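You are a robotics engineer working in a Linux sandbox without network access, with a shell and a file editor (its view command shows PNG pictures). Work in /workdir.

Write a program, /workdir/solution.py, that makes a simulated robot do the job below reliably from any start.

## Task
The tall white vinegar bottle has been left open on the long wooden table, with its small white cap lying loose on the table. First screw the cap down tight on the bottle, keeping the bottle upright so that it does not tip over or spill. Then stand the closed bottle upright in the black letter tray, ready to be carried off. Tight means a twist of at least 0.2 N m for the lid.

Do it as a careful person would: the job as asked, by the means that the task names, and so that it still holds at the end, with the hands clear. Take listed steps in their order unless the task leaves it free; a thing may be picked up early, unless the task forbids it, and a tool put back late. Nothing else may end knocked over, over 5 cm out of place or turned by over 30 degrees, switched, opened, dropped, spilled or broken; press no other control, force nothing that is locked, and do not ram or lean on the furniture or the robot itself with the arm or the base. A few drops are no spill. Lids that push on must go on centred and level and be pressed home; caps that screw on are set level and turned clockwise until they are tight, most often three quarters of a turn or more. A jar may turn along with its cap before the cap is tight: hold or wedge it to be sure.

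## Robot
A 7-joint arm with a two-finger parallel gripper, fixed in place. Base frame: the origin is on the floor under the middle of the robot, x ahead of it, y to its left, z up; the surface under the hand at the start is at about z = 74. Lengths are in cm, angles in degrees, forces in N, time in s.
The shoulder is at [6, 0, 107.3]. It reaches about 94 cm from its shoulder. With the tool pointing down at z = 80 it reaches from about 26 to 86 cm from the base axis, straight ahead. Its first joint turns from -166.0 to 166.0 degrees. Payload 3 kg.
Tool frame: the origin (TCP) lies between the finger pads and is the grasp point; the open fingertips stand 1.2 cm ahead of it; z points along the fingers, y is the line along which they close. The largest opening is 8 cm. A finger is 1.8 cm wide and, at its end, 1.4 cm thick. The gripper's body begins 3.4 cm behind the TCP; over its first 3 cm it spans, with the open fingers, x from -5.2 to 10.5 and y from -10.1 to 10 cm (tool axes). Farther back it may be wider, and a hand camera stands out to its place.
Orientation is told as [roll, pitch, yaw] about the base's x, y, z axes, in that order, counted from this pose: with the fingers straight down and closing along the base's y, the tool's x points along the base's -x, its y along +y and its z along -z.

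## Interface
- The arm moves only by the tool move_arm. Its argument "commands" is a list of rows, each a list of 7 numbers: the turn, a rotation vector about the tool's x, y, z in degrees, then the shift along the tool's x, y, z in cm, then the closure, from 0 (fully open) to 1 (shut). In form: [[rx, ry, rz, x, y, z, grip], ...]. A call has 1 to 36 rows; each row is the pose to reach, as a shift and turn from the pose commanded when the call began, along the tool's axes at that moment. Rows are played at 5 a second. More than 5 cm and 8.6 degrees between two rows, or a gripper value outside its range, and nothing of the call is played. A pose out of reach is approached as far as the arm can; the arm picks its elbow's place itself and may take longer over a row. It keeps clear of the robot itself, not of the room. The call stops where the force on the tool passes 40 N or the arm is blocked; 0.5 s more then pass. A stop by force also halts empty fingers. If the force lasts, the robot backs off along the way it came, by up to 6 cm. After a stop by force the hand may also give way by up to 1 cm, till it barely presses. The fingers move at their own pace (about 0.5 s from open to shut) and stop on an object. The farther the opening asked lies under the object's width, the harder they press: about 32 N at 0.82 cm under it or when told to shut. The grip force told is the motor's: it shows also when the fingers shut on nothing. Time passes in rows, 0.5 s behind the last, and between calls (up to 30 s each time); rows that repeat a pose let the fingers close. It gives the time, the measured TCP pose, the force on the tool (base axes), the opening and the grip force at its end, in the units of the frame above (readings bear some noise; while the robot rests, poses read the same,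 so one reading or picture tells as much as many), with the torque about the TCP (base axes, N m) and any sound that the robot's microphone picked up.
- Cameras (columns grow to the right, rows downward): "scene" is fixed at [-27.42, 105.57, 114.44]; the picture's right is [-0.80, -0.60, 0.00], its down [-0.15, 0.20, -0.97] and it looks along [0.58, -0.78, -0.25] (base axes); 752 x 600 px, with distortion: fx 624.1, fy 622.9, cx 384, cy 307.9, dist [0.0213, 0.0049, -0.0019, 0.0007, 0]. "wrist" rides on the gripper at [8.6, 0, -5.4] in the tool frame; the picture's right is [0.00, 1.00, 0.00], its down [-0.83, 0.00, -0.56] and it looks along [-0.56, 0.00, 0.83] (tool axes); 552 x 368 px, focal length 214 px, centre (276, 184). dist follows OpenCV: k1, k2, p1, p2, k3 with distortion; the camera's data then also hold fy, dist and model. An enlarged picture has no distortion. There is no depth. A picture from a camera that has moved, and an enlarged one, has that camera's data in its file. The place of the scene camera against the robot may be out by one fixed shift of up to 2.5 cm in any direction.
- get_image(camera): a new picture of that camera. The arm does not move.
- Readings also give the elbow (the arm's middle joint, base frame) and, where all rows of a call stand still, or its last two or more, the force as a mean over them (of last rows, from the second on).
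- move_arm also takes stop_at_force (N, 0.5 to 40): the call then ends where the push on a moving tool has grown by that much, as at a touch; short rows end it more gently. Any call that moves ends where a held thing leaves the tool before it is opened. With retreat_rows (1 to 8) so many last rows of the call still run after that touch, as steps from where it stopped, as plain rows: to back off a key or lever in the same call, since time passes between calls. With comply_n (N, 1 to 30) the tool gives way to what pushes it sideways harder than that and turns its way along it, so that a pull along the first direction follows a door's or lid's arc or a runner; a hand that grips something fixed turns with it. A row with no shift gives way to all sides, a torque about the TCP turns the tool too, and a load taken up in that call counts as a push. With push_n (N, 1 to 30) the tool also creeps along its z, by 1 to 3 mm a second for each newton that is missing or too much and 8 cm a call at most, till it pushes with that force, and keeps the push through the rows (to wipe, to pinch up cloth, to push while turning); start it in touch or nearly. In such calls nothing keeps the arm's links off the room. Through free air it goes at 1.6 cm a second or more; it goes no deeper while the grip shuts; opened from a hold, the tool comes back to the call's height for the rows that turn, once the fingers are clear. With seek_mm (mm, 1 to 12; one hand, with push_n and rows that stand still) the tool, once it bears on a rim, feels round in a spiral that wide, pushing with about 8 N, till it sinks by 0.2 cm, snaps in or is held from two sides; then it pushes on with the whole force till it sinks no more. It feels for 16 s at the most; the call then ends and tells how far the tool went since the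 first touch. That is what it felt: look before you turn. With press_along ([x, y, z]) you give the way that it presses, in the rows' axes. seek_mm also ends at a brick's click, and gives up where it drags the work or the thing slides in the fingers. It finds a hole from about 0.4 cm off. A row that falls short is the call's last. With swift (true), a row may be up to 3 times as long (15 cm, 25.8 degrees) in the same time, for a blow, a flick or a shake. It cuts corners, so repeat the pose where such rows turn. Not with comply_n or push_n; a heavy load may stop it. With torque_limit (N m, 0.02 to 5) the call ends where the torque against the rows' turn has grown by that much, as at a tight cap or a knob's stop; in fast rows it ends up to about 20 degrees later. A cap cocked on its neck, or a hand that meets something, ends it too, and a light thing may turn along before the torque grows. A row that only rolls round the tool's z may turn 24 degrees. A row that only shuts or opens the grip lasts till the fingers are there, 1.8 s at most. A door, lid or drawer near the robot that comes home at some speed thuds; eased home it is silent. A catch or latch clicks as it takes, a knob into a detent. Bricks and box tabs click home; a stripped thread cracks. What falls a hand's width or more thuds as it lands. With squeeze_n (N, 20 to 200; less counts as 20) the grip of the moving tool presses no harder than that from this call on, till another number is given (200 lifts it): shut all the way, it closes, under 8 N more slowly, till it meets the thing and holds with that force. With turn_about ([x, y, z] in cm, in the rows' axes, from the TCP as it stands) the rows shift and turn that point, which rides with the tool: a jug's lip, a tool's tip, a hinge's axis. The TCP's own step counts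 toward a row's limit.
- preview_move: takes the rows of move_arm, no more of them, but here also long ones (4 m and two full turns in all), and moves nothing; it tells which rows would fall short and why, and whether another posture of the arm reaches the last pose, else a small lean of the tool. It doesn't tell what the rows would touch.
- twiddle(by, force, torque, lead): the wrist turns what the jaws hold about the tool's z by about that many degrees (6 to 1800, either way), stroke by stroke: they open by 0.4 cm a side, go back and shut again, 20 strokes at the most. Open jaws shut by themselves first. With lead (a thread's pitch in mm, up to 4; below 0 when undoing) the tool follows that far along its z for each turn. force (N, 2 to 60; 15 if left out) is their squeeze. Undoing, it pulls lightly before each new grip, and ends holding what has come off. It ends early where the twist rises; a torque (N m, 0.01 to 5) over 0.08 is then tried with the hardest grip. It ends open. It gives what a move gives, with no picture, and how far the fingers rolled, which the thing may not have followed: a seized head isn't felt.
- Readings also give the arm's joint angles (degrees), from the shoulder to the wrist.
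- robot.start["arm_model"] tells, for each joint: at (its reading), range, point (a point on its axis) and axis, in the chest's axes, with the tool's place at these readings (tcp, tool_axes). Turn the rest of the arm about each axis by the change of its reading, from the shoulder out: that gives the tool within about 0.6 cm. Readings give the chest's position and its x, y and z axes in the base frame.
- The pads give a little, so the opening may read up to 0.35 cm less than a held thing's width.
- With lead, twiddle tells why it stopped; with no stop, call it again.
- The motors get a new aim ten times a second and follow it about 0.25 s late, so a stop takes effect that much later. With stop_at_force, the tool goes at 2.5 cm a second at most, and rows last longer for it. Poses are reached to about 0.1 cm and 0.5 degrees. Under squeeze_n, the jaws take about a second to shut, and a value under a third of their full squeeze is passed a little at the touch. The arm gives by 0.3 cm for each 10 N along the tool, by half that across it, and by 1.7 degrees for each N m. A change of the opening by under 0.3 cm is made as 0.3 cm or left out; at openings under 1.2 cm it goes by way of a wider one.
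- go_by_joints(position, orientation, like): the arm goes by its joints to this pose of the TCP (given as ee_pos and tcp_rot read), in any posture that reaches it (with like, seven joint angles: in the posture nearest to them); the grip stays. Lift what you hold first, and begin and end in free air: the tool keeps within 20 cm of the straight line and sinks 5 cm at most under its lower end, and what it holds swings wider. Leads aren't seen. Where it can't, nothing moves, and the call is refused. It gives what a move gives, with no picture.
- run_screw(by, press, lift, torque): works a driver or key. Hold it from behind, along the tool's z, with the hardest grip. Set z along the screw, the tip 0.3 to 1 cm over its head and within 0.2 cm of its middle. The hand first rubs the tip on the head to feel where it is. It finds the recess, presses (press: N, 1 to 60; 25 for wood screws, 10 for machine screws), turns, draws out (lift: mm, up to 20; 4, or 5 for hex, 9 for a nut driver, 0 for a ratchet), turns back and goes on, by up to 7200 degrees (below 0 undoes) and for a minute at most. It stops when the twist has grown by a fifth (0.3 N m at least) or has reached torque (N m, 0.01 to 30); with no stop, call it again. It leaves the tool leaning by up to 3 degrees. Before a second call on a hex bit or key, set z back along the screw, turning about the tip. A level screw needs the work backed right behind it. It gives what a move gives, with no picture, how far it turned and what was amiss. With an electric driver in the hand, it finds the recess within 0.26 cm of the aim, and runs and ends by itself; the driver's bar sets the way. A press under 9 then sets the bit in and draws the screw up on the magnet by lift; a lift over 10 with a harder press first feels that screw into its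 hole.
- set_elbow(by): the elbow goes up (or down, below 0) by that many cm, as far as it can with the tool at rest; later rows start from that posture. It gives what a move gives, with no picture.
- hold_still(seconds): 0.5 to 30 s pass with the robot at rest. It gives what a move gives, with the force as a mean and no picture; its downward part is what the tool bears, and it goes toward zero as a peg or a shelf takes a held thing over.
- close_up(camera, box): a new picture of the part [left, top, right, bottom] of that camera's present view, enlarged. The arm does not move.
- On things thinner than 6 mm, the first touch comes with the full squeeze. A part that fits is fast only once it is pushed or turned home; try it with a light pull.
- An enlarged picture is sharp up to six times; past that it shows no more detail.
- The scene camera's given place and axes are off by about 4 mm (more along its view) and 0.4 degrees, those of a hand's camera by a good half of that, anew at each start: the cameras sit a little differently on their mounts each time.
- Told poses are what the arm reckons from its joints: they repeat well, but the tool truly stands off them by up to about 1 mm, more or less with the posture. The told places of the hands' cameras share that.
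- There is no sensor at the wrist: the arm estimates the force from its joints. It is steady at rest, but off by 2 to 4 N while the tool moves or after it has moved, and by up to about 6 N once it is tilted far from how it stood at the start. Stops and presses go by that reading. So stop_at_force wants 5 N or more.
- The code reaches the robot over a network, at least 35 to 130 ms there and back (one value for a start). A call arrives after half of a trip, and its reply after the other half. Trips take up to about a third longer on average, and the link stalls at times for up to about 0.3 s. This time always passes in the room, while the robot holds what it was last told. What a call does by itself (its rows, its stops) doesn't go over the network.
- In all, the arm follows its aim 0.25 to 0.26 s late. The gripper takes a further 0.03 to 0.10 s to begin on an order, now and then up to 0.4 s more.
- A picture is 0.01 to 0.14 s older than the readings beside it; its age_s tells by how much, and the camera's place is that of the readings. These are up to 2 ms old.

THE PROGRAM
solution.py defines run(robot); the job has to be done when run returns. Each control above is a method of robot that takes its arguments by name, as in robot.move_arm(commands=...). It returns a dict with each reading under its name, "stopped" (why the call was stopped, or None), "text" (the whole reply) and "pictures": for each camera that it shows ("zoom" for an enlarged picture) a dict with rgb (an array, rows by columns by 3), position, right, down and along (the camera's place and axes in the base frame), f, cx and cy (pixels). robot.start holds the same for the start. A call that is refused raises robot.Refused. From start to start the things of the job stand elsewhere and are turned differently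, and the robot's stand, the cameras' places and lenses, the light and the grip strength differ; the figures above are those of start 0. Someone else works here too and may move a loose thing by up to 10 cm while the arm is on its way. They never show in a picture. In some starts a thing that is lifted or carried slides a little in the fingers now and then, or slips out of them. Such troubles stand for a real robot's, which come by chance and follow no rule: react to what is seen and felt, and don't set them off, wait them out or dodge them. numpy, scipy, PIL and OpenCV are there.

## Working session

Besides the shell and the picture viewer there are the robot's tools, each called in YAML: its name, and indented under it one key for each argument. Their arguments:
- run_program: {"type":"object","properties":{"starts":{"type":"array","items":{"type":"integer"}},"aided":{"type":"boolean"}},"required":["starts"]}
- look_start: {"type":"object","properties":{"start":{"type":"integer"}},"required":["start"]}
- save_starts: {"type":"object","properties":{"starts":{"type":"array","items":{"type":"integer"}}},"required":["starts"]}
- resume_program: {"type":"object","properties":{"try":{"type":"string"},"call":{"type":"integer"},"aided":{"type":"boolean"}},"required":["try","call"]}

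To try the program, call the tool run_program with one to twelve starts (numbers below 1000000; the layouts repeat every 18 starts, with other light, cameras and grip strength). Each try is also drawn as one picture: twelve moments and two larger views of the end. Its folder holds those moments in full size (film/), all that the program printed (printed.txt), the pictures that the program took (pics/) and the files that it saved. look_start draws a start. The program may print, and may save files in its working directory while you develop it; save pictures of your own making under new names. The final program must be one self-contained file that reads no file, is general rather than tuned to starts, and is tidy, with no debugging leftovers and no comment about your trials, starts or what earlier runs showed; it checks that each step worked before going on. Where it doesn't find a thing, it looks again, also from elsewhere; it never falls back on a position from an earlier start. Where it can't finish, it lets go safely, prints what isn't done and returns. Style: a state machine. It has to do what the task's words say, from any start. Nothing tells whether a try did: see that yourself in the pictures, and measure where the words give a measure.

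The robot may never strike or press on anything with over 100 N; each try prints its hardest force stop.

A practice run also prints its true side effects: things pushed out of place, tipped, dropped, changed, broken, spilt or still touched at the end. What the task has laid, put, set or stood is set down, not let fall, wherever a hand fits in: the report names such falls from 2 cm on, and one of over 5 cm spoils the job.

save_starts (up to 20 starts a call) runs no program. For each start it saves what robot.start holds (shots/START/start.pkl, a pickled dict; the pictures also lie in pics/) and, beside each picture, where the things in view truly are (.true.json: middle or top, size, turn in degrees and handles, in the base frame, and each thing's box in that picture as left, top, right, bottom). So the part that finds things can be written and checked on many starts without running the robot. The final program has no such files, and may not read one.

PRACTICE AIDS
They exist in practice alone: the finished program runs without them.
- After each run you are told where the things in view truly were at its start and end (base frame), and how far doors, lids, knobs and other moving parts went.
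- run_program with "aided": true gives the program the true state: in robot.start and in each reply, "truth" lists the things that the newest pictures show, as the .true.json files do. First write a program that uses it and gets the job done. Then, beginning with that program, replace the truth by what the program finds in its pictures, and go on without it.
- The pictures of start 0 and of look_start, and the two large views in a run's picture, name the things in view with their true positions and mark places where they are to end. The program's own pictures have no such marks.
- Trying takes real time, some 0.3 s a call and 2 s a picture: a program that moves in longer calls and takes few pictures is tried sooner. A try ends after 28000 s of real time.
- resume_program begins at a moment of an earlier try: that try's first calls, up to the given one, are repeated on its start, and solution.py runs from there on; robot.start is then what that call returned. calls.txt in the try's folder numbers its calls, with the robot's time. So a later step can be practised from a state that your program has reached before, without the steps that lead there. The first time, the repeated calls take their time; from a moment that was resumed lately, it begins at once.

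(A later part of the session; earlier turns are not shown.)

```bash
cd /workdir/dev; cat act.py
```

```text
# ---------------------------------------------------------------- moving

class Unfinished(Exception):
    """The job cannot go on; the message says why."""


class Slipped(Exception):
    """What the fingers held has left them."""


class Hand:
    """The arm, its gripper and its camera."""

    def __init__(self, robot):
        self.robot = robot
        self.closure = 0.0
        self.held_width = None
        self.mount = np.zeros(6)
        self.note(robot.start)
        picture = robot.start['pictures']['wrist']
        self.camera_offset = self.axes.T @ (picture['position'] - self.position)
        self.camera_axes = self.axes.T @ np.column_stack([picture[name] for name in ('right', 'down', 'along')])
        self.focal = picture['f']
        self.frame = np.array(picture['rgb'].shape[1::-1])

    def note(self, reply):
        self.position = np.array(reply['ee_pos'], float)
        self.axes = Rotation.from_euler('xyz', reply['tcp_rot'], degrees=True).as_matrix() @ FINGERS_DOWN
        self.force = np.array(reply['force'], float)
        self.twist = reply['moment'][2]
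        self.opening = reply['opening']
        self.stopped = reply.get('stopped')

    @property
    def yaw(self):
        """The hand's yaw, counted within the range that the wrist can roll through."""
        lowest = bearing(self.position) - 135
        return (np.degrees(np.arctan2(-self.axes[0, 1], self.axes[1, 1])) - lowest) % 360 + lowest

    @property
    def lean(self):
        return np.degrees(np.arctan2(-self.axes[:2, 2] @ heading(self.yaw), -self.axes[2, 2]))

    @property
    def camera(self):
        return self.position + self.axes @ self.camera_offset, self.axes @ self.camera_axes

    def play(self, rows, **options):
        self.note(self.robot.move_arm(commands=[[*map(float, row), self.closure] for row in rows], **options))
        if self.held_width and self.opening < self.held_width - 0.4:
            self.held_width = None
            raise Slipped

    def go(self, position, yaw=None, lean=0.0, pace=4.0, arc=False, **options):
        """Ease to a pose, in a straight line or in an arc round the robot. True if it wasn't stopped."""
        def spread(point):
            return [bearing(point), reach(point), point[2]] if arc else point

        start = np.array([*spread(self.position), self.yaw, self.lean])
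        end = np.array([*spread(position), self.yaw if yaw is None else yaw, lean])

        def pose(share):
            a, b, z, turn, tilt = start + share * (end - start)
            return at_height(SHOULDER + b * heading(a) if arc else (a, b), z), tool_axes(turn, tilt)

        fastest = np.linalg.norm(np.diff([pose(share)[0] for share in np.linspace(0, 1, 21)], axis=0), axis=1).max()
        count = 1.5 * max(20 * fastest / pace, np.linalg.norm(end[3:] - start[3:]) / 7.5, 1)
        legs = int(np.ceil(count / 35))
        shares = np.linspace(0, 1, int(np.ceil(count / legs)) + 1)[1:]
        for leg in range(legs):
            rows = []
            for share in [*(shares ** 2 * (3 - 2 * shares)), 1]:
                point, axes = pose((leg + share) / legs)
                turn = Rotation.from_matrix(self.axes.T @ axes).as_rotvec(degrees=True)
                rows.append([*turn, *(self.axes.T @ (point - self.position))])
            self.play(rows, **options)
            if self.stopped:
                return False
        return True

    def settle(self, position, yaw=None, lean=0.0):
        """Go to a pose close by and correct what is left over."""
        yaw = self.yaw if yaw is None else yaw
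        for _ in range(4):
            self.go(position, yaw, lean, pace=1.0)
            if np.linalg.norm((self.position - position) * (1, 1, 0.3)) < 0.05:
                break

    def shift(self, by, pace=0.3, **options):
        """Move the commanded pose by a short step in the base frame. True if it wasn't stopped."""
        count = int(np.clip(np.ceil(np.linalg.norm(by) / pace), 1, 36))
        self.play([[0, 0, 0, *(self.axes.T @ by * k / count)] for k in range(1, count + 1)], **options)
        return not self.stopped

    def roll(self, angle, pace, **options):
        """Turn clockwise about the fingers' direction. True if it wasn't stopped."""
        count = int(np.ceil(abs(angle) / pace))
        self.play([[0, 0, angle * k / count, 0, 0, 0] for k in range(1, count + 1)], **options)
        return not self.stopped

    def stay(self, rows=3, **options):
        self.play([np.zeros(6)] * rows, **options)

    def touch_down(self, lowest):
        """Sink gently until something bears the hand or what it holds. False if nothing does above that height."""
        for _ in range(4):
            before = self.position[2]
            if self.shift((lowest - before) * UP, pace=0.25, stop_at_force=6):
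                return False
            if before - self.position[2] < 0.15:
                break
        return True

    def open_to(self, width):
        self.held_width = None
        self.closure = 1 - width / FULL_OPENING
        self.stay()

    def grip(self, width):
        """Shut the fingers; True if they hold something of that width."""
        self.open_to(0.0)
        if -0.35 < self.opening - width < 0.1:
            self.held_width = width
        return self.held_width is not None

    def look(self):
        view = View(self.robot.get_image(camera='wrist')['pictures']['wrist'], self.camera, self.mount)
        view.hide_fingers(self.position, self.axes, self.opening)
        return view

    def look_closely(self, point, half):
        """An enlarged view of what lies within half of a point."""
        position, axes = remount(self.camera, self.mount)
        local = (point - position) @ axes
        size = np.minimum(np.array([1.5, 1.0]) * max(self.focal * half / local[2], 31), self.frame / 2)
        middle = np.clip(self.frame / 2 + self.focal * local[:2] / local[2], size, self.frame - size)
        box = [int(edge) for edge in (*(middle - size), *(middle + size))]
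        return View(self.robot.close_up(camera='wrist', box=box)['pictures']['zoom'], self.camera, self.mount)


# ---------------------------------------------------------------- the job

class Job:
    """The state machine: each state is a method that returns the name of the next one."""

    VISITS = 8
    CARRY_LEAN = -20.0

    def __init__(self, robot):
        self.hand = Hand(robot)
        self.table = TABLE_Z
        self.bottle = self.cap = self.tray = None
        self.calibrated = self.capped = self.tight = self.placed = False
        self.cap_in_hand = np.zeros(3)
        self.hold_height = 0.0
        self.views = []

    def run(self):
        state, visits = 'survey', {}
        try:
            while state != 'done':
                visits[state] = visits.get(state, 0) + 1
                if visits[state] > self.VISITS:
                    raise Unfinished(f'the step {state} keeps failing')
                try:
                    state = getattr(self, state)()
                except Slipped:
                    state = 'recover'
        except (Unfinished, self.hand.robot.Refused) as trouble:
            print(f'Stopping: {trouble}.')
            self.let_go()
        if not self.tight:
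            print('Not done: the cap is not known to be screwed down tight.')
        if not self.placed:
            print('Not done: the bottle is not known to stand in the tray.')

    # ---- helpers

    @property
    def rim(self):
        return self.table + BOTTLE_HEIGHT

    @property
    def top(self):
        """The height of the closed bottle's top, where it now stands."""
        return self.floor_at(self.bottle) + CAPPED_HEIGHT

    def floor_at(self, place):
        return self.table + (TRAY_FLOOR if self.outside_tray(place) < 0 else 0)

    def travel(self, position, yaw, lean=0.0):
        """Go somewhere above the bottle's height, rising first."""
        hand = self.hand
        if hand.position[2] < self.rim + 5:
            hand.go(at_height(hand.position, self.rim + 6), lean=hand.lean)
        if not hand.go(position, yaw, lean, arc=True):
            raise Unfinished(f'the arm was stopped on its way ({hand.stopped})')

    def overlook(self, direction, distance):
        """Look down on the table from high up and note where the things are."""
        self.travel(at_height(SHOULDER + distance * heading(direction), self.table + 50), direction, 20)
        view = self.hand.look()
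        self.views.append(view)
        middle = self.hand.position
        found = {'bottle': (spot_bottle(view, middle, 55, self.table, self.capped), 0.78),
                 'tray': (spot_tray(view, middle, 60, self.table), 0.75)}
        if not self.capped:
            found['cap'] = (spot_cap(view, middle, 55, self.table), 0.8)
        seen = set()
        for name, ((place, score), enough) in found.items():
            if score > enough and reach(place) > 22:
                setattr(self, name, place)
                seen.add(name)
        return seen

    def search(self, *names, near=None):
        """Look from place to place until all these things have been seen."""
        middle = bearing(self.hand.position if near is None else near)
        stands = [] if near is None else [(middle, np.clip(reach(near) - 8, 34, 60))]
        stands += [(middle + turn, distance) for distance in (38, 54) for turn in (0, 25, 50, -25, 75, -50)]
        missing = set(names)
        for direction, distance in stands:
            if -45 < direction < 105:
                missing -= self.overlook(direction, distance)
                if not missing:
                    return
        raise Unfinished('cannot see the ' + ' and the '.join(sorted(missing)))

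    def sight_mouth(self, guess, slack):
        view = self.hand.look_closely(guess, slack + 2.2)
        return view, find_mouth(view, guess, slack)

    def hover_over_mouth(self, turn):
        """Bring the hand over the open bottle and measure where its mouth is. False if it isn't there."""
        hand = self.hand
        self.travel(at_height(self.bottle, self.rim + 12), bearing(self.bottle) + turn)
        for height in (12, 6.5):
            if height < 12:
                hand.go(at_height(self.bottle, self.rim + height))
            _, found = self.sight_mouth(at_height(self.bottle, self.rim), 1.5)
            if found is None:
                return False
            self.bottle = found[0][:2]
        return True

    def hover_over_top(self, turn, lean=0.0):
        """Bring the hand over the closed bottle and measure where its cap is. False if it isn't there."""
        top = at_height(self.bottle, self.top)
        self.travel(top + 6 * UP, bearing(top) + turn, lean)
        place, score = find_top(self.hand.look_closely(top, 4), top, 1.8)
        self.trace = score
        if score > 0.45:
            self.bottle = place
        return score > 0.45

    def crowds_cap(self, places):
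        """Would a bottle at these places be in the way of the hand or wrist when it fetches the cap?"""
        outward = heading(bearing(self.cap))
        return distance_to_segment(places, self.cap + 5 * outward, self.cap - 14 * outward) < 17

    @property
    def tray_axes(self):
        """The tray's level axes: across it, and from its front to its back."""
        return heading([self.tray[2] + 90, self.tray[2]])

    def outside_tray(self, places):
        """How far places lie outside the tray's walls (below 0: inside)."""
        return (np.abs((places - self.tray[:2]) @ self.tray_axes.T) - TRAY_HALF).max(-1)

    def free_spot(self):
        """The nearest bare spot for the bottle that is clear of the cap, the tray and the table's edge."""
        step = 0.5
        grid = square_grid(self.bottle, 45, step)
        distance = np.linalg.norm(grid - self.bottle, axis=-1)
        bare = is_bare_wood(self.views, at_height(grid, self.table)) | (distance < BOTTLE_RADIUS + 1)
        room = ndimage.distance_transform_edt(ndimage.median_filter(bare, 5)) * step
        crowded = ndimage.binary_dilation(self.crowds_cap(grid), iterations=3)
        berth = min(7.5, np.linalg.norm(self.bottle - self.cap) - 0.1)
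        for needed in (7.5, 6.0):
            fits = (room > needed) & ~crowded & (reach(grid) > 32) & (reach(grid) < 66) & (self.outside_tray(grid) > 7)
            for spot in grid[fits][np.argsort(distance[fits])]:
                if distance_to_segment(self.cap, self.bottle, spot) > berth:
                    return spot
        raise Unfinished('the bottle is in the way of the cap and there is no room for it elsewhere')

    def spot_in_tray(self):
        """Where to stand the bottle: near the tray's middle, as far as the arm reaches, and clear of its walls."""
        places = square_grid((0, 0), 11, 0.5).reshape(-1, 2) @ self.tray_axes + self.tray[:2]
        places = places[self.outside_tray(places) < -BOTTLE_RADIUS - 2.5]
        cost = np.linalg.norm(places - self.tray[:2], axis=1) + 10 * np.maximum(reach(places) - 80, 0)
        return places[cost.argmin()]

    def move_bottle(self, place, clearance, pace=2.0):
        """Carry the held bottle to a place, with its foot that high over the table."""
        goal = at_height(place, self.table + clearance + self.hold_height)
        if not self.hand.go(goal, bearing(place), self.hand.lean, pace=pace):
            raise Unfinished(f'the arm was stopped while it carried the bottle ({self.hand.stopped})')

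    def release(self):
        """Open the fingers and rise off the bottle."""
        self.hand.open_to(6.5)
        self.hand.shift(3.5 * UP, stop_at_force=7)

    def let_go(self):
        hand = self.hand
        hand.go(at_height(hand.position, self.rim + 12))

    # ---- states

    def survey(self):
        self.search('bottle', 'cap', 'tray')
        return 'measure'

    def find_bottle(self):
        self.search('bottle', near=self.bottle)
        if self.capped:
            return 'lift_bottle' if self.tight else 'tighten'
        if self.hand.held_width:
            return 'seat_cap'
        return 'find_cap' if self.calibrated else 'measure'

    def recover(self):
        """Something has slipped out of the fingers: get clear and look where it is."""
        self.release()
        if not self.capped:
            return 'find_cap'
        self.bottle = self.hand.position[:2]
        return 'find_bottle'

    def measure(self):
        """Look at the mouth from five sides to learn how the camera sits on the hand."""
        hand = self.hand
        mouth, sightings = at_height(self.bottle, self.rim), []
        for height, turn, lean in ((11, 0, 0), (5.5, 0, 0), (5.5, 75, 0), (6.7, 75, -25), (5.5, 150, 0)):
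            self.travel(mouth + height * UP, bearing(mouth) + turn, lean)
            view, found = self.sight_mouth(mouth, 1.5)
            if found is None:
                return 'find_bottle'
            sightings.append((view, found[1]))
        fit = calibrate(sightings, mouth)
        if fit is None:
            return 'find_bottle'
        hand.mount, mouth = fit
        self.bottle, self.table, self.calibrated = mouth[:2], mouth[2] - BOTTLE_HEIGHT, True
        return 'find_cap'

    def find_cap(self):
        self.hand.open_to(6.5)
        self.views.clear()
        self.search('cap', 'bottle', near=self.cap)
        return 'make_room' if self.crowds_cap(self.bottle) else 'pick_cap'

    def make_room(self):
        """Set the open bottle aside, by its neck, to where the arm can get at the cap."""
        hand = self.hand
        self.overlook(bearing(self.bottle) + 15, np.clip(reach(self.bottle) + 4, 34, 60))
        spot = self.free_spot()
        if not self.hover_over_mouth(0):
            return 'find_bottle'
        hand.go(at_height(self.bottle, self.rim + 2))
        hand.settle(at_height(self.bottle, self.rim - 0.15))
        if hand.grip(2 * NECK_RADIUS):
            self.hold_height = hand.position[2] - self.table
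            hand.shift(1.3 * UP)
            self.move_bottle(spot, 1.3, pace=1.3)
            hand.touch_down(self.table + self.hold_height - 0.6)
            self.bottle = hand.position[:2]
        self.release()
        return 'find_cap'

    def pick_cap(self):
        hand = self.hand
        yaw = bearing(self.cap)
        top = self.table + CAP_HEIGHT
        for height, slack in ((self.rim + 7, 12), (top + 15, 2), (top + 6.5, 1)):
            stand = at_height(self.cap + 6.5 * heading(yaw), height)
            if height > self.rim:
                self.travel(stand, yaw)
            elif not hand.go(stand, yaw):
                return 'find_cap'
            view = hand.look_closely(at_height(self.cap, top), slack + 2.5)
            place, score = spot_cap(view, self.cap, slack, self.table)
            if score < 0.7 or np.linalg.norm(place - self.cap) > 2:
                return 'find_cap'
            self.cap = place
        self.cap, _, _ = trace_circle(view, view.pale, self.cap, top, CAP_RADIUS, 0.3)
        hand.go(at_height(self.cap, top + 2.2), yaw)
        hand.settle(at_height(self.cap, top - 0.1), yaw)
        self.cap_in_hand = hand.axes.T @ (at_height(self.cap, top) - hand.position) * (1, 0, 1)
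        if not hand.grip(2 * CAP_RADIUS):
            return 'find_cap'
        hand.go(hand.position + 4 * UP, pace=2)
        return 'seat_cap'

    def seat_cap(self):
        """Set the cap level on the neck; where it bears on the rim instead, lift it and try a little aside."""
        hand = self.hand
        if not self.hover_over_mouth(160):
            return 'find_bottle'
        yaw = hand.yaw
        on_rim = at_height(self.bottle, self.rim + CAP_HEIGHT) - tool_axes(yaw) @ self.cap_in_hand
        clear = 1.3
        for aside in [(0, 0), *(0.11 * heading(np.arange(0, 360, 60))), *(0.2 * heading(np.arange(30, 360, 60)))]:
            hand.settle(on_rim + (*aside, clear), yaw)
            if not hand.touch_down(on_rim[2] - 1.8):
                return 'find_bottle'
            if hand.position[2] < on_rim[2] - 0.2:
                return 'run_down'
            clear = hand.position[2] - on_rim[2] + 0.3
            hand.shift(0.4 * UP)
        raise Unfinished('the cap does not go on the neck')

    def run_down(self):
        """Turn the cap down its thread, as far as it runs freely."""
        hand = self.hand
        self.capped = True
        hand.stay(3, push_n=8)
        for _ in range(2):
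            hand.roll(130, 8, push_n=8)
        hand.stay(6, push_n=1)
        self.bottle = hand.position[:2]
        self.release()
        return 'tighten'

    def feel_twist(self):
        """The mean twist over short clockwise strokes; single readings are too noisy."""
        twists = []
        while len(twists) < 12 and self.hand.roll(7, 4):
            twists.append(self.hand.twist)
        self.trace = twists
        return np.mean(twists) if twists else 0.0

    def tighten(self):
        """The bottle would turn along with its cap, so the fingertips press it onto the table while they turn."""
        hand = self.hand
        hand.open_to(2.3)
        if not self.hover_over_top(130):
            return 'find_bottle'
        idle = self.feel_twist()
        self.idle = self.trace
        hand.settle(at_height(self.bottle, self.top + FINGERTIP + 0.4))
        if not hand.touch_down(self.top + FINGERTIP - 0.8):
            return 'find_bottle'
        give = at_height(-0.008 * heading(bearing(self.bottle)), -0.036)
        load = 0.0
        for _ in range(3):
            step = 34 - hand.force[2]
            load += step
            hand.shift(step * give, pace=0.2)
        hand.roll(45, 5)
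        twist = self.feel_twist() - idle
        hand.shift(-load * give)
        hand.shift(1.5 * UP)
        self.tight = True
        return 'lift_bottle'

    def lift_bottle(self):
        hand = self.hand
        hand.open_to(6.5)
        self.search('tray', near=self.tray)
        if not self.hover_over_top(0, self.CARRY_LEAN):
            return 'find_bottle'
        floor = self.floor_at(self.bottle)
        hand.go(at_height(self.bottle, self.top + 2), lean=self.CARRY_LEAN)
        hand.settle(at_height(self.bottle, self.top - 1.1), lean=self.CARRY_LEAN)
        if not hand.grip(2 * CAP_RADIUS):
            self.release()
            return 'find_bottle'
        self.hold_height = hand.position[2] - floor
        hand.shift(2.0 * UP)
        return 'carry'

    def carry(self):
        """Carry the bottle low over the table, and in over the tray's low front."""
        hand = self.hand
        spot = self.spot_in_tray()
        if self.outside_tray(hand.position[:2]) > 0:
            across = (spot - self.tray[:2]) @ self.tray_axes[0]
            side = np.sign((hand.position[:2] - self.tray[:2]) @ self.tray_axes[0])
            front = -TRAY_HALF[1] - BOTTLE_RADIUS - 0.5
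            for local, clearance in (((side * (TRAY_HALF[0] + 8), front), 2.0), ((side * 6, front), 4.2)):
                self.move_bottle(self.tray[:2] + local @ self.tray_axes, clearance)
                hand.look()
            self.move_bottle(spot, 4.2)
        else:
            self.move_bottle(spot, 2.5)
        hand.look()
        return 'set_down'

    def set_down(self):
        hand = self.hand
        hand.touch_down(self.table + self.hold_height - 0.5)
        self.bottle = hand.position[:2]
        self.release()
        return 'verify'

    def verify(self):
        self.hover_over_top(0, self.CARRY_LEAN)
        self.search('tray', near=self.bottle)
        self.placed = self.outside_tray(self.bottle) < -BOTTLE_RADIUS
        return 'done' if self.placed else 'lift_bottle'


def run(robot):
    Job(robot).run()
```

```bash
cd /workdir/dev; cat harness.py x1.py resume.py ev.py ds.py; ls; ls ../runs
```

```text
import pickle, traceback, builtins
np.set_printoptions(precision=2, suppress=True, linewidth=200)
LOG = open('log.txt', 'w')
def log(*a):
    LOG.write(' '.join(str(x) for x in a) + '\n'); LOG.flush()
class Spy:
    def __init__(s, robot):
        s.r = robot; s.start = robot.start; s.Refused = robot.Refused; s.truth = {}; s.n = 0; s.shots = []; s.last = robot.start; s.state = ''; s.job = None
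        s.eat(robot.start)
    def eat(s, rep):
        s.fresh = set()
        for t in rep.get('truth') or []:
            if t['name'] in ('white vinegar bottle', 'lid', 'outgoing tray'):
                s.truth[t['name']] = t; s.fresh.add(t['name'])
    def brief(s):
        out = ''
        for k, n in (('white vinegar bottle', 'B'), ('lid', 'L'), ('outgoing tray', 'T')):
            if k in s.fresh: t = s.truth[k]; out += f" {n}{t['centre']} y{t['yaw']:.0f} t{t['tilt']}"
        if {'lid', 'white vinegar bottle'} <= s.fresh: out += f" rel {s.rel():.0f}"
        return out
    def rel(s): return (s.truth['lid']['yaw'] - s.truth['white vinegar bottle']['yaw'] + 180) % 360 - 180
    def __getattr__(s, name):
        f = getattr(s.r, name)
        def call(**kw):
            s.n += 1
            rep = f(**kw); s.eat(rep)
            if 'ee_pos' in rep:
                s.last = rep
                opts = {k: v for k, v in kw.items() if k != 'commands'}
                extra = [l for l in rep['text'].split('\n') if 'sound' in l or 'heard' in l or 'thud' in l or 'click' in l]
                log(f"  {s.n} t={rep['t']} n={len(kw.get('commands', []))} {opts or ''} p={rep['ee_pos']} r={rep['tcp_rot']} F={rep['force']} Mz={rep['moment'][2]} o={rep['opening']} g={rep['grip_force']} q7={rep['joint angles'][6]}", (rep['stopped'] or '')[:110], *extra)
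            else:
                log(f"  {s.n} {name}", s.brief())
                s.shots.append(dict(n=s.n, state=s.state, name=name, pic=list(rep['pictures'].values())[0], last={k: s.last[k] for k in ('ee_pos', 'tcp_rot', 'opening')}, told=s.job.hand.camera if s.job else None, mount=s.job.hand.mount if s.job else None, table=s.job.table if s.job else None, truth=rep.get('truth')))
            return rep
        return call
STATES = [n for n in vars(Job) if n in 'survey find_bottle measure find_cap make_room pick_cap seat_cap run_down tighten lift_bottle carry set_down verify recover return_cap right_cap cross_wall check_twist feel_twist'.split()]
def spy_job(robot, cls=Job):
    spy = Spy(robot); job = cls(spy); job.spy = spy; spy.job = job; job.path = []
    for n in STATES:
        def wrap(n=n, f=getattr(job, n)):
            spy.state = n; log('STATE', n); job.path.append(n)
            r = f()
            log('  END', n, '->', r, 'bottle', job.bottle, 'cap', job.cap, 'tray', job.tray, 'table', round(job.table, 2), getattr(job, 'trace', ''))
            return r
        setattr(job, n, wrap)
    return job
def drive(job):
    try:
        job.run()
    except Exception:
        log(traceback.format_exc()); print('CRASH', traceback.format_exc()[-300:])
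    print(' '.join(job.path))
    pickle.dump(job.spy.shots, open('shots.pkl', 'wb'))
def run(robot):
    drive(spy_job(robot))
class X(Job):
    def peek(self, tag):
        self.hand.look(); h = self.hand; s = self.spy
        turned = (self.rel0 - s.rel()) % 360 if hasattr(self, 'rel0') else None
        log('RES', tag, 'turned', turned, h.position, s.brief())
    def run_down(self):
        self.peek('seated'); self.rel0 = self.spy.rel()
        r = Job.run_down(self); self.peek('run'); return r
    def tighten(self):
        r = Job.tighten(self)
        if r == 'lift_bottle': self.peek(f'tight idle {np.mean(self.idle):.3f} sd {np.std(self.idle):.3f} loaded {np.mean(self.trace):.3f} sd {np.std(self.trace):.3f} n {len(self.trace)} diff {np.mean(self.trace)-np.mean(self.idle):.3f}')
        return r
def run(robot):
    drive(spy_job(robot, X))
def resumed(robot, closure):
    spy = Spy(robot)
    st = dict(robot.start)
    st['pictures'] = robot.get_image(camera='wrist')['pictures']
    spy.start = st; spy.last = st
    h = Hand(spy); h.closure = closure
    return spy, h
import sys,re,glob,numpy as np
from ds import load
for d in sorted(glob.glob(f'/workdir/runs/{sys.argv[1]}_start*')):
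    run=d.split('/')[-1]; S=load(run); out=[]; prev={}
    for s in S:
        T={t['name']:t for t in s['truth'] or []}
        p=np.array(s['last']['ee_pos'])
        for k in ('white vinegar bottle','lid','outgoing tray','letter','contract'):
            if k in T and k not in('letter',):
                c=np.array(T[k]['centre'])
                if k in prev and np.linalg.norm(c-prev[k])>1.0 and s['state'] not in('carry','seat_cap','verify'): out.append(f"{s['n']}:{s['state']}:{k[-6:]} {prev[k]}->{c}")
                prev[k]=c
        if 'lid' in T and s['state'] in('seat_cap','carry') : out.append(f"{s['state'][0]}{p[2]-T['lid']['centre'][2]:.1f}t{T['lid']['tilt']}")
    L=open(d+'/log.txt').read()
    seat=L[L.find('STATE seat_cap'):L.find('STATE run_down')]
    print(run,'touches',seat.count('stop_at_force'),' '.join(out))
import pickle, numpy as np, cv2, sys
def load(run):
    return pickle.load(open(f'/workdir/runs/{run}/shots.pkl', 'rb'))
def sheet(ims, cols, out, scale=1.0):
    h = max(i.shape[0] for i in ims); w = max(i.shape[1] for i in ims)
    rows = (len(ims) + cols - 1) // cols
    S = np.zeros((rows * h, cols * w, 3), np.uint8)
    for k, im in enumerate(ims):
        if im.ndim == 2: im = np.dstack([im] * 3)
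        S[k // cols * h:k // cols * h + im.shape[0], k % cols * w:k % cols * w + im.shape[1]] = im
    if scale != 1: S = cv2.resize(S, None, fx=scale, fy=scale, interpolation=cv2.INTER_AREA)
    cv2.imwrite(out, S[:, :, ::-1])
act.py
act_v1.py
base.py
ds.py
e1.py
e10.py
e11.py
e2.py
e3.py
e4.py
e5.py
e6.py
e7.py
e8.py
e9.py
ev.py
ev2.py
harness.py
resume.py
see.py
see_v1.py
sheet.py
t1.py
t2.py
t3.py
v1.png
v1.py
v2.py
v3.py
v4.py
v5.py
v6.py
v7.py
v7b.py
v8.py
x1.py
x2.py
002_start0
003_start0
004_start0
005_start0
006_start0
007_start1
007_start10
007_start11
007_start12
007_start2
007_start3
007_start4
007_start5
007_start6
007_start7
007_start8
007_start9
008_start10
009_start10
010_start10
011_start0
012_start10
013_start2
013_start3
014_start2
015_start2
016_start2
017_start2
017_start3
017_start4
018_start18
018_start19
018_start20
018_start21
018_start22
018_start23
018_start24
018_start25
018_start26
018_start27
018_start28
018_start29
```

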